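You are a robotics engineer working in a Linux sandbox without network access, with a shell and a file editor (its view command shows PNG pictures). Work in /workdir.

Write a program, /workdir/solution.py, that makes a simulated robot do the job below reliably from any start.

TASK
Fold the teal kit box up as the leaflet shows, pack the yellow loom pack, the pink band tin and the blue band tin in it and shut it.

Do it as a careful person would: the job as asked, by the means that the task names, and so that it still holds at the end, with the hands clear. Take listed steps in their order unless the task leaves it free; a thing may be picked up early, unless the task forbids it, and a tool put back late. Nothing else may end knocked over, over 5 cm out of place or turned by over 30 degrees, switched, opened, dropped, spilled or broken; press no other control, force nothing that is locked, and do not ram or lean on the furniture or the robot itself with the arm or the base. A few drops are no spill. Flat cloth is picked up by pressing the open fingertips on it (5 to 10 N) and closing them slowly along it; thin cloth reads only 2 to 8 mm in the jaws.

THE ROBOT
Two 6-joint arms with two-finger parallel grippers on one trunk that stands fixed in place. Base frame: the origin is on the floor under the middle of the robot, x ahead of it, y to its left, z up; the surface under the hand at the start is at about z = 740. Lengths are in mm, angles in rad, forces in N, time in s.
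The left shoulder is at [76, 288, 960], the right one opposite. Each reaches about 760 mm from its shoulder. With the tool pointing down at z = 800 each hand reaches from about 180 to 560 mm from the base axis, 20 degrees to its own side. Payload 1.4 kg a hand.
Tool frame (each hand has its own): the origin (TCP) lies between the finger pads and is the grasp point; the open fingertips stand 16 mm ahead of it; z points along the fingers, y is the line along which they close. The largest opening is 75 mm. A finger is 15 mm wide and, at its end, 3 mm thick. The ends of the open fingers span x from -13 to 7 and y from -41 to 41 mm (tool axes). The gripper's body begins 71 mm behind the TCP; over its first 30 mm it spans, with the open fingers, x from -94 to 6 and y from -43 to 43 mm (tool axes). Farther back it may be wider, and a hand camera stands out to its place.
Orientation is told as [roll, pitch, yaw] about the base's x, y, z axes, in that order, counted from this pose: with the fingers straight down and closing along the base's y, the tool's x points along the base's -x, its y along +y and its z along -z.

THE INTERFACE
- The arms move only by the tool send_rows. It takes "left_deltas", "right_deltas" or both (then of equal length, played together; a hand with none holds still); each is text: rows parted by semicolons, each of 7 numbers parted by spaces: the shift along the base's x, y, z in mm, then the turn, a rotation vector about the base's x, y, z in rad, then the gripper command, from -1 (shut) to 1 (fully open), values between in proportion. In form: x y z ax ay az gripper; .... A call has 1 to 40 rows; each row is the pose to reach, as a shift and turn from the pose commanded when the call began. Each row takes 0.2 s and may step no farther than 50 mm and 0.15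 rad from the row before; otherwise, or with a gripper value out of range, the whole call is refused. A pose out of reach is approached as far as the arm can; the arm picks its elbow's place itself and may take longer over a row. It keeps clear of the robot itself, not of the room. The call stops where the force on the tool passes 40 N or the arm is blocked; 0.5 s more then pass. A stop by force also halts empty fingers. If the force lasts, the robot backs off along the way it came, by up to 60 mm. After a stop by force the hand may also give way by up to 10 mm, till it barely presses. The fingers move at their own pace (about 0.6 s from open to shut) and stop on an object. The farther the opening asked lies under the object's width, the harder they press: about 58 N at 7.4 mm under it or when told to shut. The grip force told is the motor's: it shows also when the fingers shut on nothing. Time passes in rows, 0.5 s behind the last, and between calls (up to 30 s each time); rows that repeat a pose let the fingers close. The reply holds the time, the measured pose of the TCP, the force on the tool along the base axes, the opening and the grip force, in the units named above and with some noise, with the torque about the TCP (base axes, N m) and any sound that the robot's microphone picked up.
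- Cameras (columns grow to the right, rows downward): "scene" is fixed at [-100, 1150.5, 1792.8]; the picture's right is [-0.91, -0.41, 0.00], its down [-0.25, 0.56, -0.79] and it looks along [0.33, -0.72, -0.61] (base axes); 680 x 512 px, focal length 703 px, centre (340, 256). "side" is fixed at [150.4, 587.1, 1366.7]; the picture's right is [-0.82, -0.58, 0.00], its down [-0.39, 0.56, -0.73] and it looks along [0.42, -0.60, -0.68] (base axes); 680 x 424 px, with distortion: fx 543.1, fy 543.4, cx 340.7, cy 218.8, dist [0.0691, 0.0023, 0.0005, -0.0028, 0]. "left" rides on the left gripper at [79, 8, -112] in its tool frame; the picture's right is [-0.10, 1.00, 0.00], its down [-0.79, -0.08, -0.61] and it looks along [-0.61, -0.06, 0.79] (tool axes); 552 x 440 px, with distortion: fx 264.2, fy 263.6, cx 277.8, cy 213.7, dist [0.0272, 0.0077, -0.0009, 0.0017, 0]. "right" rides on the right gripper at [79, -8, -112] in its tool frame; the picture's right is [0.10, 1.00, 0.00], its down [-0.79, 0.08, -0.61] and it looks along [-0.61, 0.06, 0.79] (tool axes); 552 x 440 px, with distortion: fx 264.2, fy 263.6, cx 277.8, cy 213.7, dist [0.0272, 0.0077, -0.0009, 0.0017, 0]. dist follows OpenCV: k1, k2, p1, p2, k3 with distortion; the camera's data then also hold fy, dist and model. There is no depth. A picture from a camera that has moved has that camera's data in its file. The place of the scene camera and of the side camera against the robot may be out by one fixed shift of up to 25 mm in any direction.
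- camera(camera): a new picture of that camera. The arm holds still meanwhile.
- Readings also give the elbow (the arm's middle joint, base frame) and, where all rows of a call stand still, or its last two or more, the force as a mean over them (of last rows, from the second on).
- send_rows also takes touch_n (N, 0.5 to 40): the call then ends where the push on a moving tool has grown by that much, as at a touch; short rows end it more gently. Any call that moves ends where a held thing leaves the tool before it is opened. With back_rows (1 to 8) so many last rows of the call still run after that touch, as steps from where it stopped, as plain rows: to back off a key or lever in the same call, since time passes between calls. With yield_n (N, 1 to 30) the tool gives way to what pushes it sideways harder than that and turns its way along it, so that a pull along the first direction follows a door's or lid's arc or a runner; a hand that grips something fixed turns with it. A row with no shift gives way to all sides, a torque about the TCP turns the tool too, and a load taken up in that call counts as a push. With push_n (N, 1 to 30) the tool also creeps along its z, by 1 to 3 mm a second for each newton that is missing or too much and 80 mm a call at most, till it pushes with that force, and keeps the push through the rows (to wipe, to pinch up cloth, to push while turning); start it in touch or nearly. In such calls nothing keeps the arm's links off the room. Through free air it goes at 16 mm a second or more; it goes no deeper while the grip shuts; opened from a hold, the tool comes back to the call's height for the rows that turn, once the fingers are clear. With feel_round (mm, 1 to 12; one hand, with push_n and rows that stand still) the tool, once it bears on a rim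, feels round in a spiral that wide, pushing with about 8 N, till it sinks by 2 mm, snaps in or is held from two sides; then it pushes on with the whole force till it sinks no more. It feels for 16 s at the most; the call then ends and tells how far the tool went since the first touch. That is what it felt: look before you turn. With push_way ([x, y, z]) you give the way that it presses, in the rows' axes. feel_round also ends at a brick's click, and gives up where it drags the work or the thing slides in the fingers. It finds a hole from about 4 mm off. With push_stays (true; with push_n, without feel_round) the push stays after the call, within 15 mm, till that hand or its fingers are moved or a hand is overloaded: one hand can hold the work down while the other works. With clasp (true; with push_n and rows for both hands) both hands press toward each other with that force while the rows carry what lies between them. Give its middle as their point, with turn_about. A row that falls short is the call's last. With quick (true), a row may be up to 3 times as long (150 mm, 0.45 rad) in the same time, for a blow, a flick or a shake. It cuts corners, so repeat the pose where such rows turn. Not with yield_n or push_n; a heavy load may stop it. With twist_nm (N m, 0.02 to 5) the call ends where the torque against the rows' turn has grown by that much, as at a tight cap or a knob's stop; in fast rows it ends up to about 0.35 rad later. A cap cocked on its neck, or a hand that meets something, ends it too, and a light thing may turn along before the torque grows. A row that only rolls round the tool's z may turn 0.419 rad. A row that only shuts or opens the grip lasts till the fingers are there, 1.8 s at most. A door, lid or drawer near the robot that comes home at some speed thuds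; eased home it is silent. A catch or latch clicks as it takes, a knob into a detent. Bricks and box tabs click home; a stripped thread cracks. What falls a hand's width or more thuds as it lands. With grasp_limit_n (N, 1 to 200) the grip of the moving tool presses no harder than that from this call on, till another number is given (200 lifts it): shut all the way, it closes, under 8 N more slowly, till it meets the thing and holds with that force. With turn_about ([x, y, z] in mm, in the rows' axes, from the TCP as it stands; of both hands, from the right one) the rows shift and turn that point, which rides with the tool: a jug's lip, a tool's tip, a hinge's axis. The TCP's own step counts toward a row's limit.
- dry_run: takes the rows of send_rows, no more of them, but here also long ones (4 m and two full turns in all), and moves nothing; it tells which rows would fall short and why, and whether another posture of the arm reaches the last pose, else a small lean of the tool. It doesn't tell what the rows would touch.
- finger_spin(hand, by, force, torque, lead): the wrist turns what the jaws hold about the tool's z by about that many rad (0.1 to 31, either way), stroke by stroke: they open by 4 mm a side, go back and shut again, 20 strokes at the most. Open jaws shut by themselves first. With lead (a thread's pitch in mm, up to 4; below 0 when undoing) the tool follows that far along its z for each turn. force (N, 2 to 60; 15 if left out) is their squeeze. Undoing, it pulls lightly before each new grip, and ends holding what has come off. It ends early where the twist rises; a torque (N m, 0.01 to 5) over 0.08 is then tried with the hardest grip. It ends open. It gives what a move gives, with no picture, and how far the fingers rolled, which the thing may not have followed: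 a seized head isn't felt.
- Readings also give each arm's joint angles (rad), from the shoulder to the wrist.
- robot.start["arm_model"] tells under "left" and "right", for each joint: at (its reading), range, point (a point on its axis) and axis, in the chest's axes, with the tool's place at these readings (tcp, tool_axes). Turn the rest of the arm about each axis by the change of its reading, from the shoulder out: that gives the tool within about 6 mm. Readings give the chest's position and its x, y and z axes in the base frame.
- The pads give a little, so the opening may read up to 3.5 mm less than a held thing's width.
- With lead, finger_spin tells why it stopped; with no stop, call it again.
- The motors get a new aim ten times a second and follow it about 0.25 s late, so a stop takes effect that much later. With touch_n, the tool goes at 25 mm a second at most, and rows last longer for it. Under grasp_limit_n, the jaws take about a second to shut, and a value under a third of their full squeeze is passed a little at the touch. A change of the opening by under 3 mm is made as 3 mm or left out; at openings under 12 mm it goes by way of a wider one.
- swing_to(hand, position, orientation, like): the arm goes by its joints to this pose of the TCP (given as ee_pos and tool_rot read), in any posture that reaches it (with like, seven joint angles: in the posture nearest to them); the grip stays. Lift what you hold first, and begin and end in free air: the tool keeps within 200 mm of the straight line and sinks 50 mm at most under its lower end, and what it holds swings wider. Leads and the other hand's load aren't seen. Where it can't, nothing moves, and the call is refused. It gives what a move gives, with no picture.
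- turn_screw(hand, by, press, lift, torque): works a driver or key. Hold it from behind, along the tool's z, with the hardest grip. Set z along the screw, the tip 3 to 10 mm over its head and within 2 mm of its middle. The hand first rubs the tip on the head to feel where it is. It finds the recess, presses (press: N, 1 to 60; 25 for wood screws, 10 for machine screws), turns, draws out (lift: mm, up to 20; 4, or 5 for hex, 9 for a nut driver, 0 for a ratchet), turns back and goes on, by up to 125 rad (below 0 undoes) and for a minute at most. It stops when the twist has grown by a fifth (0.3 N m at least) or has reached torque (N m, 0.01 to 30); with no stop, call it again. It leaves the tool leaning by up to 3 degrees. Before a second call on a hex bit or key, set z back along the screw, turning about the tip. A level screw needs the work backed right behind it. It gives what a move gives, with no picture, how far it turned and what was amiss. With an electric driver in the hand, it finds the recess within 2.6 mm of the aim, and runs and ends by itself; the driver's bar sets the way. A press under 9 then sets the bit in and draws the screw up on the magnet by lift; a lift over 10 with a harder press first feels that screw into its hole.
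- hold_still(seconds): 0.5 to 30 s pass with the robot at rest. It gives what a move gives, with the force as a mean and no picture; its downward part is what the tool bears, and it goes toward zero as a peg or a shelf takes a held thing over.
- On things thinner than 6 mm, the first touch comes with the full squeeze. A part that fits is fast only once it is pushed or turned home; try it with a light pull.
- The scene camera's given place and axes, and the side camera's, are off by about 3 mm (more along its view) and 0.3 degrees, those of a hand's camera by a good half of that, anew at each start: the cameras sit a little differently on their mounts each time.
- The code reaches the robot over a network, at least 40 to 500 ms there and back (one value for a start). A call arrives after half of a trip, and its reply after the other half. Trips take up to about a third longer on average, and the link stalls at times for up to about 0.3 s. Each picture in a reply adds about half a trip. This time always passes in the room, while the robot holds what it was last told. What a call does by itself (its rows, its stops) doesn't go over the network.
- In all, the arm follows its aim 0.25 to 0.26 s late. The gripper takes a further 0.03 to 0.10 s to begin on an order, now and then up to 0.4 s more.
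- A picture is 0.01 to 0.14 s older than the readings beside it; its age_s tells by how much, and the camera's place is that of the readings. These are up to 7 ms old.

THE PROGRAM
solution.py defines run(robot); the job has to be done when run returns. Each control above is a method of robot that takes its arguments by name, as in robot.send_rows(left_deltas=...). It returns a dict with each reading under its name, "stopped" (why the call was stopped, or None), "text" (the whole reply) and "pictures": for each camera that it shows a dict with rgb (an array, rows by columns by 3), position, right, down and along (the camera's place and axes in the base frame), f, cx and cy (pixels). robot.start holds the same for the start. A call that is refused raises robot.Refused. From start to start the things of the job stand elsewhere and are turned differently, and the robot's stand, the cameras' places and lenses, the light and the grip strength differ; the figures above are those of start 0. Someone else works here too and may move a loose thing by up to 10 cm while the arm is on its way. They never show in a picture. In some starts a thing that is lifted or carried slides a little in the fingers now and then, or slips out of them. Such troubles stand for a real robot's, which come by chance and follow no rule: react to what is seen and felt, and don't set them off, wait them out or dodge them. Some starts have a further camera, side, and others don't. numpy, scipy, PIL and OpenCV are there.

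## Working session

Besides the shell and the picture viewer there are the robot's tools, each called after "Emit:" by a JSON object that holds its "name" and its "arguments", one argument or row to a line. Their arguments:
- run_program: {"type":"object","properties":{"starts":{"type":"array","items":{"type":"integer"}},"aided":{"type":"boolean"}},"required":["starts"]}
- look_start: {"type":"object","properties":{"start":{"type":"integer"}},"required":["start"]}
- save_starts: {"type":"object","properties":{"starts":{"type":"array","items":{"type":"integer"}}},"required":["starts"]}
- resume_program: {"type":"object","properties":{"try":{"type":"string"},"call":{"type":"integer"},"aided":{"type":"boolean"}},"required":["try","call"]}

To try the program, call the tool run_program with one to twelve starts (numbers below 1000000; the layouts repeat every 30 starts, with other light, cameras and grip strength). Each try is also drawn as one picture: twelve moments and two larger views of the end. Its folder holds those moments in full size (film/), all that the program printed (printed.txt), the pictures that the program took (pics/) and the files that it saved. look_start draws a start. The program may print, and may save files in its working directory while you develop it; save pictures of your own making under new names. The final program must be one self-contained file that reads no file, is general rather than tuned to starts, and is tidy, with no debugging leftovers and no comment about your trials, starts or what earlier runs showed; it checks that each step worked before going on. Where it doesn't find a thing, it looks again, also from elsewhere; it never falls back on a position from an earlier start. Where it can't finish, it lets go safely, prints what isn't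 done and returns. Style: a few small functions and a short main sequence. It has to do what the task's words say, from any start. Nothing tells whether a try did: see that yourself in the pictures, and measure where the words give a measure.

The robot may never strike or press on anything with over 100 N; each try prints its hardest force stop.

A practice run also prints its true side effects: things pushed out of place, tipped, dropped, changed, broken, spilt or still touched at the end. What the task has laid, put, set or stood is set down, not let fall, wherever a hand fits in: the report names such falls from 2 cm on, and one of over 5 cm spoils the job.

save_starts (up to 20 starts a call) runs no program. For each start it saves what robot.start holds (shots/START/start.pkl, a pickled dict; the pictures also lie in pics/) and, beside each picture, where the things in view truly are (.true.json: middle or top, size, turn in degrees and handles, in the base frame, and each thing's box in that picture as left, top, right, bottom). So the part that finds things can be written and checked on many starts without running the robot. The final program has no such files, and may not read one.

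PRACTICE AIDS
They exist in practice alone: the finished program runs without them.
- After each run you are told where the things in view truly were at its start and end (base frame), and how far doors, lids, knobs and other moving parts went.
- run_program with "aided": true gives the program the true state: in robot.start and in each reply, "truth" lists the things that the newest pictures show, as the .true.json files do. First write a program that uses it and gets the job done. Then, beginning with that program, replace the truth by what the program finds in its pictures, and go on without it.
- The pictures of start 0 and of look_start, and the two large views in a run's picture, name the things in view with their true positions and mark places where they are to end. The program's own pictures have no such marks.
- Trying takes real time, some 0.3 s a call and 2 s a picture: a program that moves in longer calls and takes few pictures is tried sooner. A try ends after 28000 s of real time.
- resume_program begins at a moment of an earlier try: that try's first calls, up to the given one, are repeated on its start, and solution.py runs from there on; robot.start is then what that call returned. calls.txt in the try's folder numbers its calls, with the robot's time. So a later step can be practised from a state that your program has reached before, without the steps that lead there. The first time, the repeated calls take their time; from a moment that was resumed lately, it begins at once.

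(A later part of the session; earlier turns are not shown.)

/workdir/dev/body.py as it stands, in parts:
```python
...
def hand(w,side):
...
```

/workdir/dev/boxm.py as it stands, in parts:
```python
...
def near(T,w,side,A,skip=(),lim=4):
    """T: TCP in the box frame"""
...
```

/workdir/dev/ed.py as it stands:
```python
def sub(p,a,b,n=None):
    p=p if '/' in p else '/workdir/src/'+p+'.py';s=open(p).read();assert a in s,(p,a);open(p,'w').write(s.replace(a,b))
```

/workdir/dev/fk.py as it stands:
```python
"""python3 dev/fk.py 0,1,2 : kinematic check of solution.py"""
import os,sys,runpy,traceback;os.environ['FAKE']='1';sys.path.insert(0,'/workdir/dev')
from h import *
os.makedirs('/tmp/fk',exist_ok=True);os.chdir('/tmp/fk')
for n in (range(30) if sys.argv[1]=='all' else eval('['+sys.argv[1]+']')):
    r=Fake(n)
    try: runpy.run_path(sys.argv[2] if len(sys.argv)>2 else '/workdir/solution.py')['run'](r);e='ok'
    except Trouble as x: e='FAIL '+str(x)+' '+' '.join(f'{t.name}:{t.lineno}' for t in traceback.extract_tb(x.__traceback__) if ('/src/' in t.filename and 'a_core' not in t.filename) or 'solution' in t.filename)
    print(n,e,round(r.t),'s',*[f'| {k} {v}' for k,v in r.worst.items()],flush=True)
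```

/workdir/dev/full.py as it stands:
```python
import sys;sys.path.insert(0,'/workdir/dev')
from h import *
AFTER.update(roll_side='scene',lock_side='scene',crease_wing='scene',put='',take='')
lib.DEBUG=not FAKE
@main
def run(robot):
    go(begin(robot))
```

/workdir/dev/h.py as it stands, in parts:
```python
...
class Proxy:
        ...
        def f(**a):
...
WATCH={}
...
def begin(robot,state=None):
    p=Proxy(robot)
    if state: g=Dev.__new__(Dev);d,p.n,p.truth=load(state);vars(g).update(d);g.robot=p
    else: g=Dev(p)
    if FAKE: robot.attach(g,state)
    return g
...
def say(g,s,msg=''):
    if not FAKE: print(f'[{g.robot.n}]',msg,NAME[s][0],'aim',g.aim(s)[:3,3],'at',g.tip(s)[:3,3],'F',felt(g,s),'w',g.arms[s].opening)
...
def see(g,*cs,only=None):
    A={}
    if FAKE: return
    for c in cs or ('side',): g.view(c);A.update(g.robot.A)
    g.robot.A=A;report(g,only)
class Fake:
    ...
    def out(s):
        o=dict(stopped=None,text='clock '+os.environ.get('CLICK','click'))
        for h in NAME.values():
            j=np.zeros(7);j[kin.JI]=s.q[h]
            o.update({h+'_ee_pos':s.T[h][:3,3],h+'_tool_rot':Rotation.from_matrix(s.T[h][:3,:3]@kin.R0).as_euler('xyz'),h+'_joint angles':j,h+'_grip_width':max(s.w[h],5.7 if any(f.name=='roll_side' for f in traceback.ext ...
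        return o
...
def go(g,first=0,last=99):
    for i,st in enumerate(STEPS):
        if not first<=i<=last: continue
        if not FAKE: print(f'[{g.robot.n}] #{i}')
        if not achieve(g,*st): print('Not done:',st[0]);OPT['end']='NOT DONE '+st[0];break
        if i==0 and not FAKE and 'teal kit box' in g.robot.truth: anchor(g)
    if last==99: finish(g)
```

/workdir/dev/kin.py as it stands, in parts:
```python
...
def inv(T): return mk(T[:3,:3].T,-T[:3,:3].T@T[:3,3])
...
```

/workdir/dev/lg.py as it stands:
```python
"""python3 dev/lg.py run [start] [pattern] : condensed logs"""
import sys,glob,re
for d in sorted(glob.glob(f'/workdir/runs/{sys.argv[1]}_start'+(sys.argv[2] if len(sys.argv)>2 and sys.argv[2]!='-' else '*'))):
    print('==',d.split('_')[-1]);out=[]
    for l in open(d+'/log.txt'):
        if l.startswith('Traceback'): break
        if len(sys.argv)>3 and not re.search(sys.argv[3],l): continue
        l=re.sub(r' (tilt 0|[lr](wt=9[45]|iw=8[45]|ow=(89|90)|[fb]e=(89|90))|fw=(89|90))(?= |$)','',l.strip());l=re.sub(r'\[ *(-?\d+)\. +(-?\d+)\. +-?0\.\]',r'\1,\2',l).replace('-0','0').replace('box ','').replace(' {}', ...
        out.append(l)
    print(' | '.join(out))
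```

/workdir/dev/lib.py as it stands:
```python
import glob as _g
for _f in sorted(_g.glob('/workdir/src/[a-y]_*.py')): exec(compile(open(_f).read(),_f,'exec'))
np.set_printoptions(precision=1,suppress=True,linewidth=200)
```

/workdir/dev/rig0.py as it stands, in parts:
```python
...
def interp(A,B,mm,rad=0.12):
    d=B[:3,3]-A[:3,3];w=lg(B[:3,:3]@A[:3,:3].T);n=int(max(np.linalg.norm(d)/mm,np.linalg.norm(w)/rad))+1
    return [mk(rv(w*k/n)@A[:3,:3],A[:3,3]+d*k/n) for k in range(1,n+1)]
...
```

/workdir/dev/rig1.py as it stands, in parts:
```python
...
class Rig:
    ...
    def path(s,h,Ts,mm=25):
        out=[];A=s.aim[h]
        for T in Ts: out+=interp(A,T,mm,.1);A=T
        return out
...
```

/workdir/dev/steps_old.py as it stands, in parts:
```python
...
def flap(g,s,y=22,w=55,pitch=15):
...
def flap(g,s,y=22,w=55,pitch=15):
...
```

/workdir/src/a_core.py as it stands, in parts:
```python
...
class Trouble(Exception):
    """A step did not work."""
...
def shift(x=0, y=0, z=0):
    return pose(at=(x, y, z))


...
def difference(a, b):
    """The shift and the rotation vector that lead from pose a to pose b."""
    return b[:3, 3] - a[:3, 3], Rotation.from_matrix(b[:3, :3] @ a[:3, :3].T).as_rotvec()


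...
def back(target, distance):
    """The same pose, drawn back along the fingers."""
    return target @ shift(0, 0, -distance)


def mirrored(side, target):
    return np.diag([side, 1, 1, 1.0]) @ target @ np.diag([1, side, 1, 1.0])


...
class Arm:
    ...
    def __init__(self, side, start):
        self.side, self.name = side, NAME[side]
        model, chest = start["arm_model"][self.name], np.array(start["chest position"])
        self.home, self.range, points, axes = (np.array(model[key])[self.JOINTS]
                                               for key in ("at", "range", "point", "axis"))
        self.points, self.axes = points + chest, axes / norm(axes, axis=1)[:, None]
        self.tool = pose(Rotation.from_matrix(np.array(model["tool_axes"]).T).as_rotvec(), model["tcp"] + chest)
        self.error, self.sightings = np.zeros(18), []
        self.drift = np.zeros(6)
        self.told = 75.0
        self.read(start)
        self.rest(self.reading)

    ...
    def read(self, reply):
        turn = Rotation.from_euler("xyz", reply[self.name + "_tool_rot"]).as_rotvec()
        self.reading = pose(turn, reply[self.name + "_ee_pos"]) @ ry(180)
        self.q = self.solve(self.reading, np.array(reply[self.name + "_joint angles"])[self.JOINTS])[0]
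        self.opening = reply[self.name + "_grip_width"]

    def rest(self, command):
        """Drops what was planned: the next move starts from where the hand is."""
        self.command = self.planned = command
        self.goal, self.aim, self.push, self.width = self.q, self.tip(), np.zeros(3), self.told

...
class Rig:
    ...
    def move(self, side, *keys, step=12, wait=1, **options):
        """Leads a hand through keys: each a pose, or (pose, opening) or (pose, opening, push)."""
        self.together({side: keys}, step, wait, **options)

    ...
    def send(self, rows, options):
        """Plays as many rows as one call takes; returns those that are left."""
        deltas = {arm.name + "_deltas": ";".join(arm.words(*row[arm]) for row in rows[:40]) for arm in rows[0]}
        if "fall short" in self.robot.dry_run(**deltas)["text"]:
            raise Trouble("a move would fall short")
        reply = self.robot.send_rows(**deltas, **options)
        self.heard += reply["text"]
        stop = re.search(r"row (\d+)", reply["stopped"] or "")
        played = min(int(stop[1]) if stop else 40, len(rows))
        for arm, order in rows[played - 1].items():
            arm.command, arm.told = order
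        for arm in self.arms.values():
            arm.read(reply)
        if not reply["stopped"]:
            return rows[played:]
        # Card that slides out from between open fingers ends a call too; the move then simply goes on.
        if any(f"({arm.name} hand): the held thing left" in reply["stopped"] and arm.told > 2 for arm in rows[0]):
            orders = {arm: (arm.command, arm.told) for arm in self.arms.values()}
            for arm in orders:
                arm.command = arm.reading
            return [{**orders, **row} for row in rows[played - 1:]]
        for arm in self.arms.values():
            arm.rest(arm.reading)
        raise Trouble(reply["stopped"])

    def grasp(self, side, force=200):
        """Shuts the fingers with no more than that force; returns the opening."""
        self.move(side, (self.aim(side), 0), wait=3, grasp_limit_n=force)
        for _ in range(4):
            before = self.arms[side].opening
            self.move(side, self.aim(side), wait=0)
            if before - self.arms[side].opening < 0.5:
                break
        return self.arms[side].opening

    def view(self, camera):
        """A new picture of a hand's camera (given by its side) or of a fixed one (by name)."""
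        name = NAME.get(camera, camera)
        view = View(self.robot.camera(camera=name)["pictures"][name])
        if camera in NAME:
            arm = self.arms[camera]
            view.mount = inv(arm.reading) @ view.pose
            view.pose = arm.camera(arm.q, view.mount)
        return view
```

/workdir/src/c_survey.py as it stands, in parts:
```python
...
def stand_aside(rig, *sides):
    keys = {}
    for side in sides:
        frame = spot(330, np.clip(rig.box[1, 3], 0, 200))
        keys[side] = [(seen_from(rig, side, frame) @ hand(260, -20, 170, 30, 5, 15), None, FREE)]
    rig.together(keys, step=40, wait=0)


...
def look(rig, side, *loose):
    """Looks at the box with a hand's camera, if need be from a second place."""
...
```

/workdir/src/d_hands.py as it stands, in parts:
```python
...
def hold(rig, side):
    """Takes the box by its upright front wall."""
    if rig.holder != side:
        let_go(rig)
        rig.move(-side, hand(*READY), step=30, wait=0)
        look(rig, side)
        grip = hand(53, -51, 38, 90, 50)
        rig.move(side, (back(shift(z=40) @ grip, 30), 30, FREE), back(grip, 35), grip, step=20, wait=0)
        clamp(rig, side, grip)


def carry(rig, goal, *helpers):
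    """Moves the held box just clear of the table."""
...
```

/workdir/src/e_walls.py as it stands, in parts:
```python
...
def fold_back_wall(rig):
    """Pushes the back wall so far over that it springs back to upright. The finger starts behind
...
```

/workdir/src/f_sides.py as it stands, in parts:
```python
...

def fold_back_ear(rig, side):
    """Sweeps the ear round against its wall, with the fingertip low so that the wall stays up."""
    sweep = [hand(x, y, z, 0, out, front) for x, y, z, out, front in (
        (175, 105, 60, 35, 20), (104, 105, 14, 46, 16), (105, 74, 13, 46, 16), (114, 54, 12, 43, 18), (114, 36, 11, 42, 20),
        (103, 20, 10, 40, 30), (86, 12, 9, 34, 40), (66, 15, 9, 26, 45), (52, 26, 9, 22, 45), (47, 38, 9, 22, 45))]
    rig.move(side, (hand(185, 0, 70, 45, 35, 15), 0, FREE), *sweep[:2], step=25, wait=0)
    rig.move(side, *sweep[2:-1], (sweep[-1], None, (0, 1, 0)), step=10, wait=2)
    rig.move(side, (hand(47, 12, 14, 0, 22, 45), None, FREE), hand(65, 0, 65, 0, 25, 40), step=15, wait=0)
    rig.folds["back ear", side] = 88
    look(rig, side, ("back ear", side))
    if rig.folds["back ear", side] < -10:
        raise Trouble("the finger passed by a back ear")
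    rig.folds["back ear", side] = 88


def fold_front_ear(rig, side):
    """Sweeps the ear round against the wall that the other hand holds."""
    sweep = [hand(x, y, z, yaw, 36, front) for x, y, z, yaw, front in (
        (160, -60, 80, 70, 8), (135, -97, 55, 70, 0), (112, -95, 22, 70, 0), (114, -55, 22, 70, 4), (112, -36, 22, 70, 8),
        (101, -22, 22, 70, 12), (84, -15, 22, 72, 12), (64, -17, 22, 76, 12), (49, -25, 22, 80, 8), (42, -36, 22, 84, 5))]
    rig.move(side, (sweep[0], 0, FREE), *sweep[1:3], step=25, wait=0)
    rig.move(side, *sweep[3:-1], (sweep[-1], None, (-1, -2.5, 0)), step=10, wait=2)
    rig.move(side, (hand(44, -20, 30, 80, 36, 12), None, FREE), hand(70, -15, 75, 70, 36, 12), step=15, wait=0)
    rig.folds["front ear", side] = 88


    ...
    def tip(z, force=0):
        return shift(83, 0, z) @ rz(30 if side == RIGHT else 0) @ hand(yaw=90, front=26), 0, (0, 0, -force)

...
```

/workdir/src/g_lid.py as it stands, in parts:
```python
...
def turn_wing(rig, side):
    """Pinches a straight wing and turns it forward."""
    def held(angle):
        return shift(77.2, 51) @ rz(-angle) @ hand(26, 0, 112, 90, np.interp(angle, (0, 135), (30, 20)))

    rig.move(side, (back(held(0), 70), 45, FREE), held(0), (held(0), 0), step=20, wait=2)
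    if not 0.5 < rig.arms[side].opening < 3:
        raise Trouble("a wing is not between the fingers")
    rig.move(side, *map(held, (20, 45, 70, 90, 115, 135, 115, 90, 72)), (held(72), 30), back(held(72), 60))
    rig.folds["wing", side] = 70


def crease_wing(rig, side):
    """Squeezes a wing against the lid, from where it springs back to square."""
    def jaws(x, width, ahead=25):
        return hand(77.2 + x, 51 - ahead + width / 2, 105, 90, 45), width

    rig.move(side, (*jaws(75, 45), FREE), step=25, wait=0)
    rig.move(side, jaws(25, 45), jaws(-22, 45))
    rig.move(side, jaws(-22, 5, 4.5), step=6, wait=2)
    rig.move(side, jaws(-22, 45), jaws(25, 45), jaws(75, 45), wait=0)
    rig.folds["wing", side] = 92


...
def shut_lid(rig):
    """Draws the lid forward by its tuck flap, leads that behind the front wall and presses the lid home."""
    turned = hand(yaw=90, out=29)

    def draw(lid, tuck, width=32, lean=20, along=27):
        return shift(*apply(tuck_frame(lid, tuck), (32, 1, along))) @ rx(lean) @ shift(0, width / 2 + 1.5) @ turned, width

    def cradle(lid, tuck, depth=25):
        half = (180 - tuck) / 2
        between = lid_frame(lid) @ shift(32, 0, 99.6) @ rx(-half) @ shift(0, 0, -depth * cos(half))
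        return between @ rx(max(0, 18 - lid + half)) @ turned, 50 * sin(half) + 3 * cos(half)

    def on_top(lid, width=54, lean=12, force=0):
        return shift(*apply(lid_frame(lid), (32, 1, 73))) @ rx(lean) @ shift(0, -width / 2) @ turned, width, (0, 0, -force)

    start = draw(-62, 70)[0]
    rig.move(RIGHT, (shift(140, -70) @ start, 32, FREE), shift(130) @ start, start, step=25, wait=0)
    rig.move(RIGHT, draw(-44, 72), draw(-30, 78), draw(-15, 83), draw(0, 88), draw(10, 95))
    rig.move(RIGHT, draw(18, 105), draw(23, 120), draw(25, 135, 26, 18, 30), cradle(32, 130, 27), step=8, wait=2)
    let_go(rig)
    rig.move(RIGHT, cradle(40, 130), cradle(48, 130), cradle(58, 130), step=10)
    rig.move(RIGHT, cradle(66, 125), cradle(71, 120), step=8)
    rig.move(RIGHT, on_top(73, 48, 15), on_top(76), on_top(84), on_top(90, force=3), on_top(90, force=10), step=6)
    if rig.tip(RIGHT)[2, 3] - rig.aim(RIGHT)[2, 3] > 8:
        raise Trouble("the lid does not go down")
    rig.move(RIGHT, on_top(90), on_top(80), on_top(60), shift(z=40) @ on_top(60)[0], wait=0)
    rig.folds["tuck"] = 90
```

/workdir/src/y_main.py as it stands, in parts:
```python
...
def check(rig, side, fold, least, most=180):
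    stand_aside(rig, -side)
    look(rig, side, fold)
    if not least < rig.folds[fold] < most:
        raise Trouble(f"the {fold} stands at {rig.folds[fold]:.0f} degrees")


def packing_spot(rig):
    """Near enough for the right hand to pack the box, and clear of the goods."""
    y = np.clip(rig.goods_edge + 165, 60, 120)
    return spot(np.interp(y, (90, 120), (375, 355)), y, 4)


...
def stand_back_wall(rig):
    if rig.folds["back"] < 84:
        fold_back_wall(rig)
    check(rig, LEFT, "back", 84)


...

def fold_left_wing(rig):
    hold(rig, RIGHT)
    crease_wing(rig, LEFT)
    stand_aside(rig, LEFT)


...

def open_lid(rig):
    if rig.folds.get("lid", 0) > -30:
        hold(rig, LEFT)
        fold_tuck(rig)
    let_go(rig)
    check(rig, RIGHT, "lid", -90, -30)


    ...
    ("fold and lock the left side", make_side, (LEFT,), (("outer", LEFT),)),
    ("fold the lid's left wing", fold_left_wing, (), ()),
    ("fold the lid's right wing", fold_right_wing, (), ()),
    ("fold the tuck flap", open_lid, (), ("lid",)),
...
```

```bash
cd /workdir && python3 dev/lg.py 115 | tr '|' '\n'; python3 dev/pm.py 115:40:257 115:40:259 115:40:263 115:40:267 115:40:271 115:40:275 115:40:279 115:40:283 115:40:282 
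```

```text
== start40
[253]  r aim [175. 105.  60.] at [174.6 105.8  60.6] F [0.1  0.2  0.3] w 0.0 
 [255] -1,-1 0 bw=97 fw=88 lbe=-36 lfe=30 llw=30 rbe=-36 
 [257]  r aim [104. 105.  14.] at [106.  109.4  20.7] F [0.9 0.4 -1.2] w 0.0 
 [259] -1,-1 0 bw=97 fw=88 lfe=30 llw=30 rbe=-36 
 [261]  r aim [105.  74.  13.] at [106.9  75.6  12. ] F [0.6  0.1 0.4] w 0.0 
 [263] -1,-1 0 bw=97 fw=88 lfe=30 llw=30 rbe=-14 
 [265]  r aim [114.  54.  12.] at [115.2  54.7  10.8] F [0.4  0.2 0.1] w 0.0 
 [267] -1,-1 0 fw=88 lfe=30 llw=30 rbe=10 
 [269]  r aim [114.  36.  11.] at [116.7  47.5  13.6] F [ 0.3 -2.   0.1] w 0.0 
 [271] [0. -2.  1.] -1 tilt 1 lfe=30 llw=30 rbe=16 
 [273]  r aim [103.  20.  10.] at [118.7  47.4  17.8] F [-3.2 -3.  0.9] w 0.0 
 [275] [0. -3.  2.] -1 tilt 2 fw=91 lfe=30 llw=30 rbe=18 
 [277]  r aim [86. 12.  9.] at [120.7  46.4  16.7] F [-6.5 -2.1 -2.3] w 0.0 
 [279] [-1. -3.  1.] -1 tilt 1 lfe=30 llw=30 rbe=22 row=-3 
 [281]  r aim [66. 15.  9.] at [120.4  50.1  17.4] F [-9.1 -2.6 -3.2] w 0.0 
 [283] [-4. -3.  1.] 1 lfe=30 llw=30 rbe=24
```

View /workdir/pics/a.png

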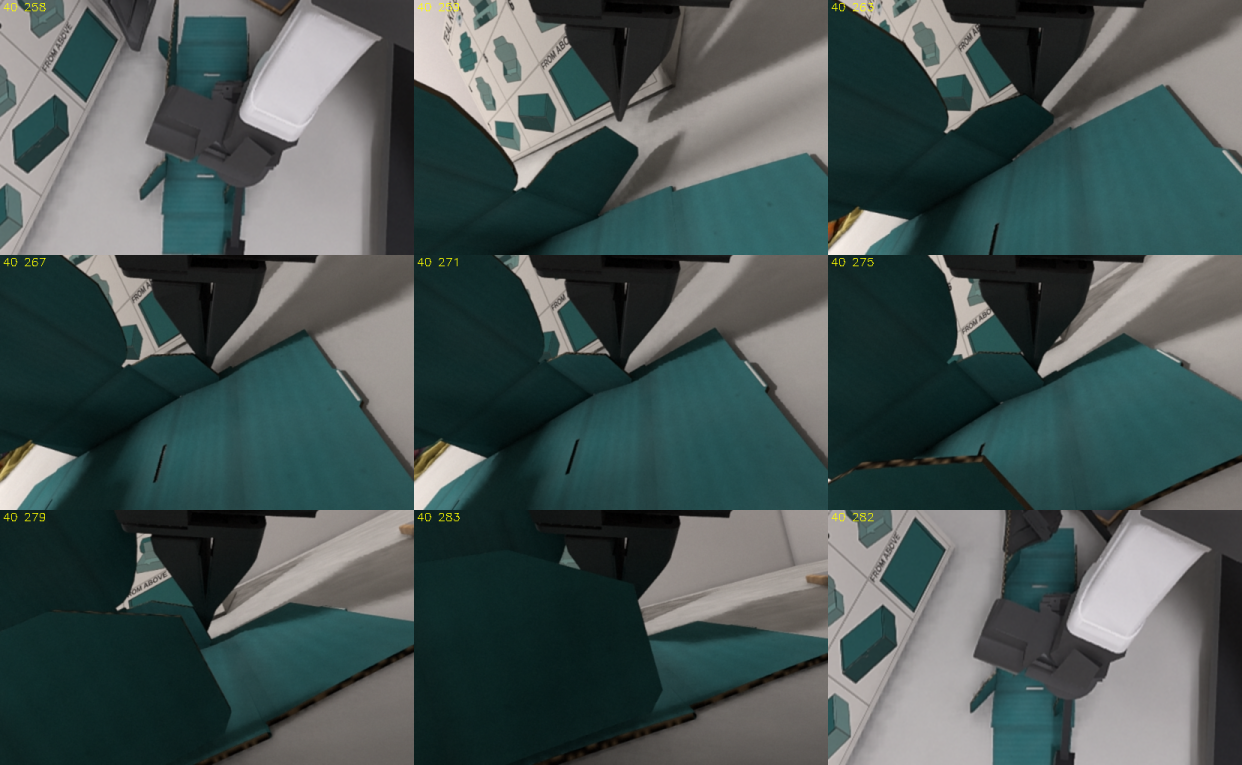

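```bash
cd /workdir && for s in 31 32 33 37 38 39 40 42; do echo "== $s"; sed -n '/#4/,/#7/p' runs/113_start$s/log.txt | grep -v '^\[[0-9]*\] #' | sed -E 's/agreeing [0-9]+ //; s/ tilt 0//; s/ (fw|[lr]fe|[lr]ow|lbe|llw|l)=-?[0-9]+//g; s/box \[[^]]*\] -?[0-9]+//' | tr '\n' '|' | cut -c1-600; echo; done
```

```text
== 31
{'bw': 95} [206]  bw=96|{} [225]  bw=96|{'rbe': 48} [234]  bw=91|[240] > roll_side 1|   ! 256 heard: click|[259]  rbe=89 riw=92 rwt=87|[259] > lock_side 1|[268]  bw=88 rwt=90|{} [275]  riw=89 rwt=90|{} [286]  bw=88 rbe=89 riw=89 rwt=90|{'lbe': 137} [295]  bw=88 rbe=89 riw=89 rwt=90|[301] > roll_side -1|   ! 317 heard: click|[320]  liw=85 lwt=94 riw=89 rwt=90|[320] > lock_side -1|[329]  bw=89 lwt=94 rbe=89 riw=89 rwt=90|

== 32
{'bw': 93} [228]  bw=93|{} [247]  bw=92|{'rbe': 138} [256]  bw=81|[262] > roll_side 1|   ! 278 heard: click|[281]  rbe=89 riw=85 rwt=94|[281] > lock_side 1|[290]  bw=88 rwt=94|{} [297]  riw=86 rwt=94|{} [308]  bw=88 rbe=89 riw=85 rwt=94|{'lbe': 76} [317]  bw=88 rbe=89 riw=85 rwt=94|[323] > roll_side -1|   ! 339 heard: click|[342]  liw=84 lwt=95 riw=85 rwt=94|[342] > lock_side -1|[351]  bw=89 lwt=95 rbe=89 riw=85 rwt=94|

== 33
{'bw': 93} [221]  bw=94|{} [240]  bw=92|{'rbe': 137} [249]  bw=80|[255] > roll_side 1|   ! 271 heard: click|[274]  tilt 1 rbe=89 riw=85 rwt=94|[274] > lock_side 1|[283]  bw=88 rwt=94|{} [290]  riw=85 rwt=94|{} [301]  bw=88 rbe=89 riw=85 rwt=94|{'lbe': 79} [310]  bw=88 rbe=89 riw=85 rwt=94|[316] > roll_side -1|   ! 332 heard: click|[335]  liw=84 lwt=95 riw=85 rwt=94|[335] > lock_side -1|[344]  bw=89 lwt=95 rbe=89 riw=85 rwt=94|

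== 37
{'bw': 94} [202]  bw=95|{} [221]  bw=93|{'rbe': 98} [230]  bw=81|[236] > roll_side 1|   ! 252 heard: click|[255]  tilt 1 rbe=89 riw=86 rwt=93|[255] > lock_side 1|[264]  bw=88 rwt=93|{} [271]  riw=86 rwt=93|{} [282]  bw=88 rbe=89 riw=86 rwt=93|{'lbe': 82} [291]  bw=88 rbe=89 riw=86 rwt=93|[297] > roll_side -1|   ! 313 heard: click|[316]  liw=84 lwt=95 riw=86 rwt=93|[316] > lock_side -1|[325]  bw=89 lwt=95 rbe=89 riw=86 rwt=93|

== 38
{'bw': 95} [208]  bw=96|{} [227]  bw=94|{'rbe': 79} [236]  bw=81|[242] > roll_side 1|   ! 258 heard: click|[261]  tilt 1 rbe=89 riw=87 rwt=92|[261] > lock_side 1|[270]  bw=89 rwt=92|{} [277]  riw=87 rwt=92|{} [288]  bw=89 rbe=89 riw=87 rwt=92|{'lbe': 79} [297]  bw=88 rbe=89 riw=87 rwt=92|[303] > roll_side -1|   ! 319 heard: click|[322]  liw=84 lwt=95 riw=87 rwt=92|[322] > lock_side -1|[331]  bw=89 lwt=95 rbe=89 riw=87 rwt=92|

== 39
{'bw': 96} [215]  bw=96|{} [234]  bw=94|{'rbe': 139} [243]  bw=82|[249] > roll_side 1|   ! 265 heard: click|[268]  rbe=89 riw=85 rwt=94|[268] > lock_side 1|[277]  bw=89 rwt=94|{} [284]  riw=85 rwt=94|{} [295]  bw=89 rbe=89 riw=84 rwt=95|{'lbe': 79} [304]  bw=89 rbe=89 riw=84 rwt=95|[310] > roll_side -1|   ! 326 heard: click|[329]  liw=84 lwt=95 riw=84 rwt=95|[329] > lock_side -1|[338]  bw=89 lwt=95 rbe=89 riw=84 rwt=95|

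== 40
{'bw': 99} [230]  bw=99|{} [249]  bw=97|{'rbe': -2} [258]  bw=94 rlw=16|[264] > roll_side 1|Trying to fold and lock the right side: a side wall did not roll over|   at make_side:49 roll_side:57|{'row': 45} [289]  bw=82 rlw=17|{'row': 45} [292]  bw=82 rlw=17|Trying to fold and lock the right side: the box is not seen clearly|   at look:46|{'row': 45} [301]  bw=82 rlw=17|{'row': 45} [304]  bw=82 rlw=17|Trying to fold and lock the right side: the box is not seen clearly|   at look:46|{'row': 45} [313]  bw=82 rlw=17|{'row': 45} [316]  bw=82 rlw=17|Trying to fold and lock the right side: the box is

== 42
{'bw': 95} [223]  bw=96|{} [242]  bw=94|{'rbe': 138} [251]  bw=82|[257] > roll_side 1|   ! 273 heard: click|[276]  tilt 1 rbe=89 riw=87 rwt=92|[276] > lock_side 1|[285]  bw=89 rwt=92|{} [292]  riw=87 rwt=92|{} [303]  bw=89 rbe=89 riw=87 rwt=93|{'lbe': 76} [312]  bw=88 rbe=89 riw=87 rwt=93|[318] > roll_side -1|   ! 334 heard: click|[337]  liw=86 lwt=94 riw=87 rwt=93|[337] > lock_side -1|[346]  bw=89 lwt=94 rbe=89 riw=87 rwt=93|
```

```bash
cd /workdir && cat > /tmp/t.py <<'EOF'
import os,sys;os.environ['FAKE']='1';sys.path.insert(0,'/workdir/dev')
from h import *
A=dict(bw=90,fw=90,llw=92,lfe=90,lbe=90,low=90,lwt=94,liw=85,l=-44,tf=72)
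for g in ((53,38,50),(53,38,45),(50,38,48),(48,38,50),(48,40,48),(45,38,50)):
    for w in (30,1.5):
        T=mirrored(LEFT,hand(g[0],-51,g[1],90,g[2]))@inv(TIP)
        print(g,w,{k:round(v,1) for k,v in boxm.near(T,w,1,A,('floor','fw'),12).items()})
EOF
python3 /tmp/t.py; cat dev/body.py | head -30
```

```text
(53, 38, 50) 30 {('lfe', 'f1'): np.float64(4.6), ('low', 'f1'): np.float64(4.5), ('lwt', 'f1'): np.float64(1.7), ('liw', 'f1'): np.float64(1.7)}
(53, 38, 50) 1.5 {('lfe', 'f1'): np.float64(4.0), ('lfe', 'f-1'): np.float64(4.0), ('low', 'f1'): np.float64(4.5), ('low', 'f-1'): np.float64(4.5), ('lwt', 'f1'): np.float64(1.7), ('lwt', 'f-1'): np.float64(2.7), ('liw', 'f1'): np.float64(1.7), ('liw', 'f-1'): np.float64(2.6)}
(53, 38, 45) 30 {('lfe', 'f1'): np.float64(7.0), ('low', 'f1'): np.float64(7.4), ('lwt', 'f1'): np.float64(4.3), ('liw', 'f1'): np.float64(4.3)}
(53, 38, 45) 1.5 {('lfe', 'f1'): np.float64(6.6), ('lfe', 'f-1'): np.float64(6.6), ('low', 'f1'): np.float64(7.4), ('low', 'f-1'): np.float64(7.4), ('lwt', 'f1'): np.float64(4.3), ('lwt', 'f-1'): np.float64(4.3), ('liw', 'f1'): np.float64(4.3), ('liw', 'f-1'): np.float64(4.3)}
(50, 38, 48) 30 {('lfe', 'f1'): np.float64(7.4), ('low', 'f1'): np.float64(7.7), ('lwt', 'f1'): np.float64(4.8), ('liw', 'f1'): np.float64(4.8)}
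(50, 38, 48) 1.5 {('lfe', 'f1'): np.float64(7.1), ('lfe', 'f-1'): np.float64(7.1), ('low', 'f1'): np.float64(7.7), ('low', 'f-1'): np.float64(7.7), ('lwt', 'f1'): np.float64(4.8), ('lwt', 'f-1'): np.float64(4.8), ('liw', 'f1'): np.float64(4.8), ('liw', 'f-1'): np.float64(4.8)}
(48, 38, 50) 30 {('lfe', 'f1'): np.float64(7.6), ('low', 'f1'): np.float64(7.7), ('lwt', 'f1'): np.float64(5.0), ('liw', 'f1'): np.float64(5.0)}
(48, 38, 50) 1.5 {('lfe', 'f1'): np.float64(7.2), ('lfe', 'f-1'): np.float64(7.2), ('low', 'f1'): np.float64(7.7), ('low', 'f-1'): np.float64(7.7), ('lwt', 'f1'): np.float64(5.0), ('lwt', 'f-1'): np.float64(5.0), ('liw', 'f1'): np.float64(5.0), ('liw', 'f-1'): np.float64(5.0)}
(48, 40, 48) 30 {('lfe', 'f1'): np.float64(10.1), ('low', 'f1'): np.float64(10.5), ('lwt', 'f1'): np.float64(7.6), ('liw', 'f1'): np.float64(7.6)}
(48, 40, 48) 1.5 {('lfe', 'f1'): np.float64(9.9), ('lfe', 'f-1'): np.float64(9.9), ('low', 'f1'): np.float64(10.5), ('low', 'f-1'): np.float64(10.5), ('lwt', 'f1'): np.float64(7.6), ('lwt', 'f-1'): np.float64(7.6), ('liw', 'f1'): np.float64(7.6), ('liw', 'f-1'): np.float64(7.6)}
(45, 38, 50) 30 {('lfe', 'f1'): np.float64(9.4), ('low', 'f1'): np.float64(9.6), ('lwt', 'f1'): np.float64(6.9), ('liw', 'f1'): np.float64(6.9)}
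(45, 38, 50) 1.5 {('lfe', 'f1'): np.float64(9.2), ('lfe', 'f-1'): np.float64(9.2), ('low', 'f1'): np.float64(9.6), ('low', 'f-1'): np.float64(9.6), ('lwt', 'f1'): np.float64(6.9), ('lwt', 'f-1'): np.float64(6.9), ('liw', 'f1'): np.float64(6.9), ('liw', 'f-1'): np.float64(6.9)}
import numpy as np,cv2
from kin import *
from util import proj,camT
from scipy.spatial import ConvexHull
def boxp(x,y,z): return np.array([[a,b,c] for a in x for b in y for c in z],float)
def cyl(a,b,r,n=10):
    a,b=np.array(a,float),np.array(b,float);d=(b-a)/np.linalg.norm(b-a);u=np.cross(d,[.3,.5,.8]);u/=np.linalg.norm(u);v=np.cross(d,u)
    c=r*(np.cos(t:=np.arange(n)*2*np.pi/n)[:,None]*u+np.sin(t)[:,None]*v);return np.vstack([a+c,b+c])
def hand(w,side):
    out={}
    for s in(1,-1):
        F=np.vstack([boxp((-5,6),(0,3),(16,)),boxp((-45,6),(0,22),(-60,)),boxp((-45,6),(0,22),(-71,))]);F[:,1]=(F[:,1]+w/2)*s;out['f%d'%s]=F
    out['palm']=boxp((-94,6),(-43,43),(-71,-101))
    out['motor']=cyl((-44,0,-100),(-44,0,-150),33)
    out['rod']=cyl((-15,0,-112),(80,8*side,-116),7)
    out['cam']=boxp((68,96),(8*side-12,8*side+12),(-128,-104))
    return out
def draw(im,p,C,parts,col):
    for V in parts:
        uv=proj(p,C,V).astype(np.float32);cv2.polylines(im,[(cv2.convexHull(uv)*16).astype(np.int32)],True,col,1,cv2.LINE_AA,4)
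def tf(T,V): return V@T[:3,:3].T+T[:3,3]
def line(a,b,r,n): return np.c_[np.linspace(a,b,n),np.linspace(*(r if np.ndim(r) else (r,r)),n)]
def spheres(K,q,w,side):
    T,A,P=K.fk(q,True);S=[]
    for s in(1,-1):
        S+=[line((0,s*(w/2+1.5),13),(-5,s*(w/2+10),-62),(4,11),6),line((-8,s*(w/2+3),0),(-38,s*(w/2+10),-62),(5,11),5)]
    S+=[line((x,-30,-86),(x,30,-86),15,4) for x in(-9,-32,-56,-79)]
    S+=[line((-44,0,-115),(-44,0,-175),33,3),line((-10,0,-135),(78,8*side,-125),8,6),[[83,8*side,-122,18]]]
    S=np.vstack(S);S[:,:3]=tf(T,S[:,:3]);c=tf(T,np.array([-44,0,-166.]))
    return np.vstack([S,line(c+A[4]*40,c+A[4]*72,36,2),line(P[3]-A[3]*15,P[3]+A[3]*15,38,2),line(P[3],P[2],33,7),line(P[2],P[1],35,7)])
```

```bash
cd /workdir && cat > solution.py <<'EOF'
import sys;sys.path.insert(0,'/workdir/dev')
from h import *
@main
def run(robot):
    g=begin(robot,(113,338,39));side=LEFT
    def jaws(x, width, ahead=25):
        return hand(77.2 + x, 51 - ahead + width / 2, 105, 90, 45), width
    def crease():
        g.move(side, (*jaws(75, 45), FREE), step=25, wait=0)
        g.move(side, jaws(25, 45), jaws(-22, 45))
        g.move(side, jaws(-22, 3.5, 4), step=6, wait=2);print('force',g.robot.last['left_finger_force'],g.arms[side].opening);see(g,'scene')
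        g.move(side, jaws(-22, 45), jaws(25, 45), jaws(75, 45), wait=0);see(g,'scene')
    crease()
    def held(angle):
        return shift(77.2, 51) @ rz(-angle) @ hand(26, 0, 112, 90, np.interp(angle, (0, 135), (30, 20)))
    g.move(side, (back(held(18), 70), 45, FREE), held(18), (held(18), 0), step=20, wait=2);say(g,side)
    g.move(side, *map(held, (45, 70, 90, 115, 135, 115, 90, 72)), (held(72), 30), back(held(72), 60));see(g,'scene')
    crease()
    stand_aside(g,LEFT);a=g.arms[LEFT];print(difference(a.command,a.reading))
    T=a.command@ry(180);j=g.robot.last['left_joint angles']
    r=g.robot.swing_to(hand='left',position=list(T[:3,3]),orientation=list(Rotation.from_matrix(T[:3,:3]).as_euler('xyz')),like=list(j));a.read(r);print(r['text'][:600]);print(difference(a.command,a.reading))
    g.move(LEFT,hand(*READY));say(g,LEFT)
    stand_aside(g,LEFT);print(difference(a.command,a.reading))
EOF
```

```text
(no output)
```

Emit:
{"name": "resume_program", "arguments": {
  "try": "113_start39",
  "call": 338,
  "aided": true
}}

```text
start 39: the program ran to its end; ended at 470 s after 34 calls; force stops 0; side effects: kit box front is still touched; picture: runs/116_start39/film.png
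truly, at the start (base frame, mm): teal kit box middle [286.0, 107.0, 741.0], turned -75.0 degrees; yellow loom pack middle [292.0, -330.0, 758.0], turned 171.0 degrees; teal kit box inside top [290.0, 108.0, 742.0], turned -75.0 degrees; pink band tin middle [316.0, -181.0, 757.0], turned 171.0 degrees; blue band tin middle [304.0, -256.0, 757.0], turned 171.0 degrees; teal kit box right outer wall middle [315.0, 0.0, 741.0], turned to -0.0 degrees (shut 90.0, open 0.0); party goods board middle [304.0, -256.0, 744.0], turned 171.0 degrees; teal kit box right front ear middle [242.0, -14.0, 741.0], turned to -0.0 degrees (shut 90.0, open 0.0); teal kit box right wall top middle [322.0, -26.0, 741.0], turned to -0.0 degrees (shut 90.0, open 0.0); teal kit box front wall middle [213.0, 88.0, 741.0], turned to 0.0 degrees (shut 90.0, open 0.0); teal kit box right inner wall middle [329.0, -52.0, 741.0], turned to -0.0 degrees (shut 90.0, open 0.0); teal kit box right back ear middle [386.0, 25.0, 741.0], turned to 0.0 degrees (shut 90.0, open 0.0); teal kit box back wall middle [360.0, 127.0, 741.0], turned to -0.0 degrees (shut 90.0, open 0.0); teal kit box left front ear middle [187.0, 190.0, 741.0], turned to -0.0 degrees (shut 90.0, open 0.0); teal kit box right lid wing middle [459.0, 55.0, 741.0], turned to 0.0 degrees (shut 90.0, open 0.0); teal kit box left outer wall middle [257.0, 214.0, 741.0], turned to -0.0 degrees (shut 90.0, open 0.0)
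truly, at the end (base frame, mm): teal kit box middle [397.0, 91.0, 741.0], turned -90.0 degrees; yellow loom pack middle [292.0, -330.0, 758.0], turned 171.0 degrees; teal kit box inside top [401.0, 91.0, 742.0], turned -90.0 degrees; pink band tin middle [316.0, -181.0, 757.0], turned 171.0 degrees; blue band tin middle [304.0, -256.0, 757.0], turned 171.0 degrees; teal kit box right front ear middle [368.0, 7.0, 765.0], turned to 89.4 degrees (shut 90.0, open 0.0); teal kit box right wall top middle [397.0, 7.0, 791.0], turned to 94.6 degrees (shut 90.0, open 0.0); teal kit box right inner wall middle [397.0, 10.0, 766.0], turned to 84.5 degrees (shut 90.0, open 0.0); teal kit box right outer wall middle [397.0, 4.0, 766.0], turned to 89.5 degrees (shut 90.0, open 0.0); teal kit box front wall middle [346.0, 90.0, 766.0], turned to 89.6 degrees (shut 90.0, open 0.0); teal kit box right back ear middle [426.0, 7.0, 764.0], turned to 89.4 degrees (shut 90.0, open 0.0); teal kit box right lid wing middle [449.0, -5.0, 843.0], turned to -0.4 degrees (shut 90.0, open 0.0); teal kit box back wall middle [448.0, 91.0, 766.0], turned to 90.4 degrees (shut 90.0, open 0.0); teal kit box lid middle [449.0, 91.0, 841.0], turned to -2.1 degrees (shut 90.0, open 0.0); teal kit box left front ear middle [367.0, 174.0, 765.0], turned to 89.4 degrees (shut 90.0, open 0.0); teal kit box left inner wall middle [397.0, 171.0, 766.0], turned to 83.8 degrees (shut 90.0, open 0.0)
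truly, parts that move: teal kit box right outer wall turns from 90 (shut) to 0 (open) degrees: -0 at the start, -0.1 to 90.5 on the way, 89.5 at the end; teal kit box right front ear turns from 90 (shut) to 0 (open) degrees: -0 at the start, -0 to 172 on the way, 89.4 at the end; teal kit box right wall top turns from 90 (shut) to 0 (open) degrees: -0 at the start, -0.4 to 100.4 on the way, 94.6 at the end; teal kit box front wall turns from 90 (shut) to 0 (open) degrees: 0 at the start, 0 to 90.5 on the way, 89.6 at the end; teal kit box right inner wall turns from 90 (shut) to 0 (open) degrees: -0 at the start, -0 to 100.6 on the way, 84.5 at the end; teal kit box right back ear turns from 90 (shut) to 0 (open) degrees: 0 at the start, -60.9 to 172 on the way, 89.4 at the end; teal kit box back wall turns from 90 (shut) to 0 (open) degrees: -0 at the start, -0 to 162.4 on the way, 90.4 at the end; teal kit box left front ear turns from 90 (shut) to 0 (open) degrees: -0 at the start, -0 to 172 on the way, 89.4 at the end
finished
```

```bash
cd /workdir && cat runs/116_start39/log.txt | cut -c1-250
```

```text
force 1.3 2.9
[345] box [-1.  3.  0.] 1 tilt 0 fw=90 lbe=89 llw=6 lwt=95 rbe=89 rfe=89 riw=84 row=90 rwt=95
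[348] box [-1.  3.  0.] 1 tilt 0 bw=90 fw=90 lbe=89 llw=13 lwt=95 rbe=89 rfe=89 riw=84 row=90 rwt=95
[350]  l aim [101.9  43.  112. ] at [102.8  43.8 110.3] F [ 0.  -0.7  1. ] w 1.2
[355] box [-1.  4.  0.] 1 tilt 1 bw=91 fw=90 llw=64 lwt=95 rbe=89 rfe=89 riw=84 row=90 rwt=95 tf=-5
force 9.6 4.8
[362] box [-1.  4.  1.] 1 tilt 1 fw=90 lbe=90 llw=172 lwt=95 rbe=89 rfe=89 riw=84 row=90 rwt=95
[365] box [-1.  4.  0.] 1 tilt 0 bw=90 fw=90 lbe=89 llw=94 lwt=95 rbe=89 rfe=89 riw=84 row=90 rwt=95
(array([ 1.9, -1. , -0.6]), array([-0., -0., -0.]))
clock: 464.9
left_ee_pos: [305.9, 352.3, 927.1]
left_tool_rot: [0.057, -0.311, -0.517]
left_wrist_force: [4.1, 0.6, -1.8]
left_ft_torque: [0.01, -0.09, 0.03]
left_grip_width: 44.9
left_finger_force: 0.1
left_joint angles: [-0.204, -0.185, 0.0, 2.194, 0.859, 1.412, -0.689]
left_elbow: [31.9, 294.1, 1219.1]
right_ee_pos: [348.3, 19.8, 781.0]
right_tool_rot: [0.026, -0.854, 1.576]
right_wrist_force: [-0.8, -1.1, 14.8]
right_ft_torque: [0.09, -0.15, 0.03]
right_grip_width: 1.4
right_finger_force: 57.3
right_joint angles: [0.651, 0.592, 0.0, 2.1, -0.133, 0.906, -0.73]
right_elbow: [192.7, -199.0, 1
(array([ 1., -1., -0.]), array([-0., -0., -0.]))
[370]  l aim [190. -25. 110.] at [190.4 -23.  110. ] F [ 0.1 -0.3  0.2] w 44.9
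(array([-0.7, -1.5, -2.2]), array([-0.,  0., -0.]))
```

```bash
cd /workdir && cat > /tmp/e1.py <<'EOF'
import sys;sys.path.insert(0,'/workdir/dev')
from ed import sub
sub('a_core','''        for arm in self.arms.values():
            arm.read(reply)
        if not reply["stopped"]:
            return rows[played:]
        # Card that slides out from between open fingers ends a call too; the move then simply goes on.
        if any(f"({arm.name} hand): the held thing left" in reply["stopped"] and arm.told > 2 for arm in rows[0]):
            orders = {arm: (arm.command, arm.told) for arm in self.arms.values()}
            for arm in orders:
                arm.command = arm.reading
            return [{**orders, **row} for row in rows[played - 1:]]
        for arm in self.arms.values():
            arm.rest(arm.reading)
        raise Trouble(reply["stopped"])
''','''        orders = {arm: (arm.command, arm.told) for arm in self.arms.values()}
        for arm in orders:
            before = arm.reading
            arm.read(reply)
            if reply["stopped"]:
                arm.command, arm.adrift = arm.reading if arm in rows[0] else before, True
        if not reply["stopped"]:
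            return rows[played:]
        # Card that slides out from between open fingers ends a call too; the move then simply goes on.
        if any(f"({arm.name} hand): the held thing left" in reply["stopped"] and arm.told > 2 for arm in rows[0]):
            return [{**orders, **row} for row in rows[played - 1:]]
        for arm in orders:
            arm.rest(arm.command)
        raise Trouble(reply["stopped"])

    def anchor(self, side):
        """After a stop the commanded pose is only roughly known: this sets it anew, in free air."""
        arm = self.arms[side]
        if arm.adrift:
            turn = Rotation.from_matrix((arm.command @ ry(180))[:3, :3]).as_euler("xyz")
            arm.read(self.robot.swing_to(hand=arm.name, position=arm.command[:3, 3].tolist(), orientation=turn.tolist(),
                                         like=np.insert(arm.q, 2, 0).tolist()))
            arm.adrift = False
''')
sub('a_core','''        self.drift = np.zeros(6)
        self.told = 75.0
''','''        self.drift, self.told, self.adrift = np.zeros(6), 75.0, False
''')
sub('a_core','''        name = NAME.get(camera, camera)
        view =''','''        name = NAME.get(camera, camera)
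        if camera in NAME:
            self.anchor(camera)
        view =''')
sub('d_hands','grip = hand(53, -51, 38, 90, 50)','grip = hand(47, -51, 38, 90, 48)')
sub('e_walls','> 157:','> 152:')
sub('y_main','''    if rig.folds["back"] < 84:
        fold_back_wall(rig)
    check(rig, LEFT, "back", 84)''','''    if rig.folds["back"] < 80:
        fold_back_wall(rig)
    check(rig, LEFT, "back", 80)''')
s=open('/workdir/src/f_sides.py').read()
a=s.index('def fold_back_ear(');b=s.index('def fold_front_ear(')
s=s[:a]+'''def fold_back_ear(rig, side):
    """Sweeps the ear round against its wall, with the fingertip low so that the wall stays up."""
    sweep = [hand(x, y, z, 0, out, front) for x, y, z, out, front in (
        (175, 105, 60, 35, 20), (104, 105, 14, 46, 16), (105, 74, 13, 46, 16), (115, 54, 11, 44, 18), (115, 36, 11, 42, 20),
        (103, 20, 10, 40, 30), (86, 12, 9, 34, 40), (66, 15, 9, 26, 45), (52, 26, 9, 22, 45))]
    clear = hand(47, 12, 14, 0, 22, 45), hand(65, 0, 65, 0, 25, 40)
    rig.move(side, (hand(185, 0, 70, 45, 35, 15), 0, FREE), *sweep[:2], step=25, wait=0)
    rig.move(side, *sweep[2:6], step=10)
    if rig.tip(side)[1, 3] < 35:
        rig.move(side, *sweep[6:], step=10, wait=0)
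    else:
        # The ear of a wall that leans forward digs into the flap. The last push leans the wall back.
        rig.move(side, sweep[3], hand(150, 50, 60, 0, 40, 25), hand(130, 0, 70, 0, 35, 35), *clear[::-1], step=15, wait=0)
    rig.move(side, (hand(47, 38, 9, 0, 22, 45), None, (0, 1, 0)), step=10, wait=2)
    rig.move(side, (clear[0], None, FREE), clear[1], step=15, wait=0)
    rig.folds["back ear", side] = 88
    look(rig, side, ("back ear", side))
    if rig.folds["back ear", side] < 30:
        raise Trouble("a back ear did not come round")
    rig.folds["back ear", side] = 88


'''+s[b:]
open('/workdir/src/f_sides.py','w').write(s)
sub('g_lid','''    """Pinches a straight wing and turns it forward."""''','''    """Pinches a wing that stands out and turns it forward."""''')
sub('g_lid','''    rig.move(side, (back(held(0), 70), 45, FREE), held(0), (held(0), 0), step=20, wait=2)''','''    start = held(rig.folds.get(("wing", side), 0))
    rig.move(side, (back(start, 70), 45, FREE), start, (start, 0), step=20, wait=2)''')
sub('g_lid','''    rig.move(side, jaws(-22, 5, 4.5), step=6, wait=2)
    rig.move(side, jaws(-22, 45), jaws(25, 45), jaws(75, 45), wait=0)
    rig.folds["wing", side] = 92
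''','''    rig.move(side, jaws(-22, 3, 3.5), step=6, wait=2)
    caught = rig.arms[side].opening > 3.9
    rig.move(side, jaws(-22, 45), jaws(25, 45), jaws(75, 45), wait=0)
    rig.folds["wing", side] = 92 if caught else 20
    if not caught:
        raise Trouble("the finger passed by a wing")
''')
s=open('/workdir/src/y_main.py').read()
a=s.index('def fold_left_wing(');b=s.index('def open_lid(')
s=s[:a]+'''def fold_wing(rig, side):
    hold(rig, -side)
    if side == RIGHT:
        carry(rig, packing_spot(rig))
    if rig.folds.get(("wing", side), 0) < 30:
        turn_wing(rig, side)
    crease_wing(rig, side)


'''+s[b:]
s=s.replace('fold_left_wing, ()','fold_wing, (LEFT,)').replace('fold_right_wing, ()','fold_wing, (RIGHT,)')
open('/workdir/src/y_main.py','w').write(s)
sub('g_lid','''        return between @ rx(max(0, 18 - lid + half)) @ turned, 50 * sin(half) + 3 * cos(half)

    def on_top(lid, width=54, lean=12, force=0):''','''        return between @ rx(max(0, 18 - lid + half)) @ turned, 50 * sin(half) + 3 * cos(half), (0, 0, -2 * sin(lid))

    def on_top(lid, width=54, lean=12, force=2):''')
sub('g_lid','cradle(66, 125), cradle(71, 120), step=8)','cradle(66, 125), cradle(73, 120), step=8, wait=2)')
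sub('g_lid','on_top(73, 48, 15), on_top(76), on_top(84), on_top(90, force=3)','on_top(75, 48, 15), on_top(78), on_top(84), on_top(90, force=4)')
sub('g_lid','on_top(90), on_top(80), on_top(60), shift(z=40)','on_top(90, force=0), on_top(80, force=0), on_top(60, force=0), shift(z=40)')
sub('/workdir/dev/h.py',"vars(g).update(d);g.robot=p","vars(g).update(d);g.robot=p;[vars(a).setdefault('adrift',False) for a in g.arms.values()]")
sub('/workdir/dev/h.py',"5.7 if any(f.name=='roll_side'","5.7 if any(f.name in('roll_side','crease_wing')")
EOF
python3 /tmp/e1.py && cp dev/full.py solution.py && python3 dev/fk.py 0,5,20,21; cat > solution.py <<'EOF'
import sys;sys.path.insert(0,'/workdir/dev')
from h import *
WATCH.update(shut_lid='scene',hold='')
@main
def run(robot):
    g=begin(robot,(113,512,32))
    for a in g.arms.values(): a.adrift=True
    go(g,13)
EOF
```

```text
0 ok 651 s | roll_side:69l wrist37 | roll_side:70l wrist37 | lock_side:78l wrist60 | lock_side:79l wrist55 | lift_off:30l wrist55
5 ok 628 s | roll_side:69l wrist37 | roll_side:70l wrist37 | lock_side:78l wrist60 | lock_side:79l wrist55 | lift_off:30l wrist55
20 ok 638 s | roll_side:69l wrist37 | roll_side:70l wrist37 | lock_side:78l wrist60 | lock_side:79l wrist55 | lift_off:30l wrist55
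21 ok 634 s | raise_front_wall:121l beam31 | roll_side:69l wrist44 | roll_side:70l wrist44 | lock_side:78l wrist65 | lock_side:79l wrist60 | lift_off:30l wrist60
```

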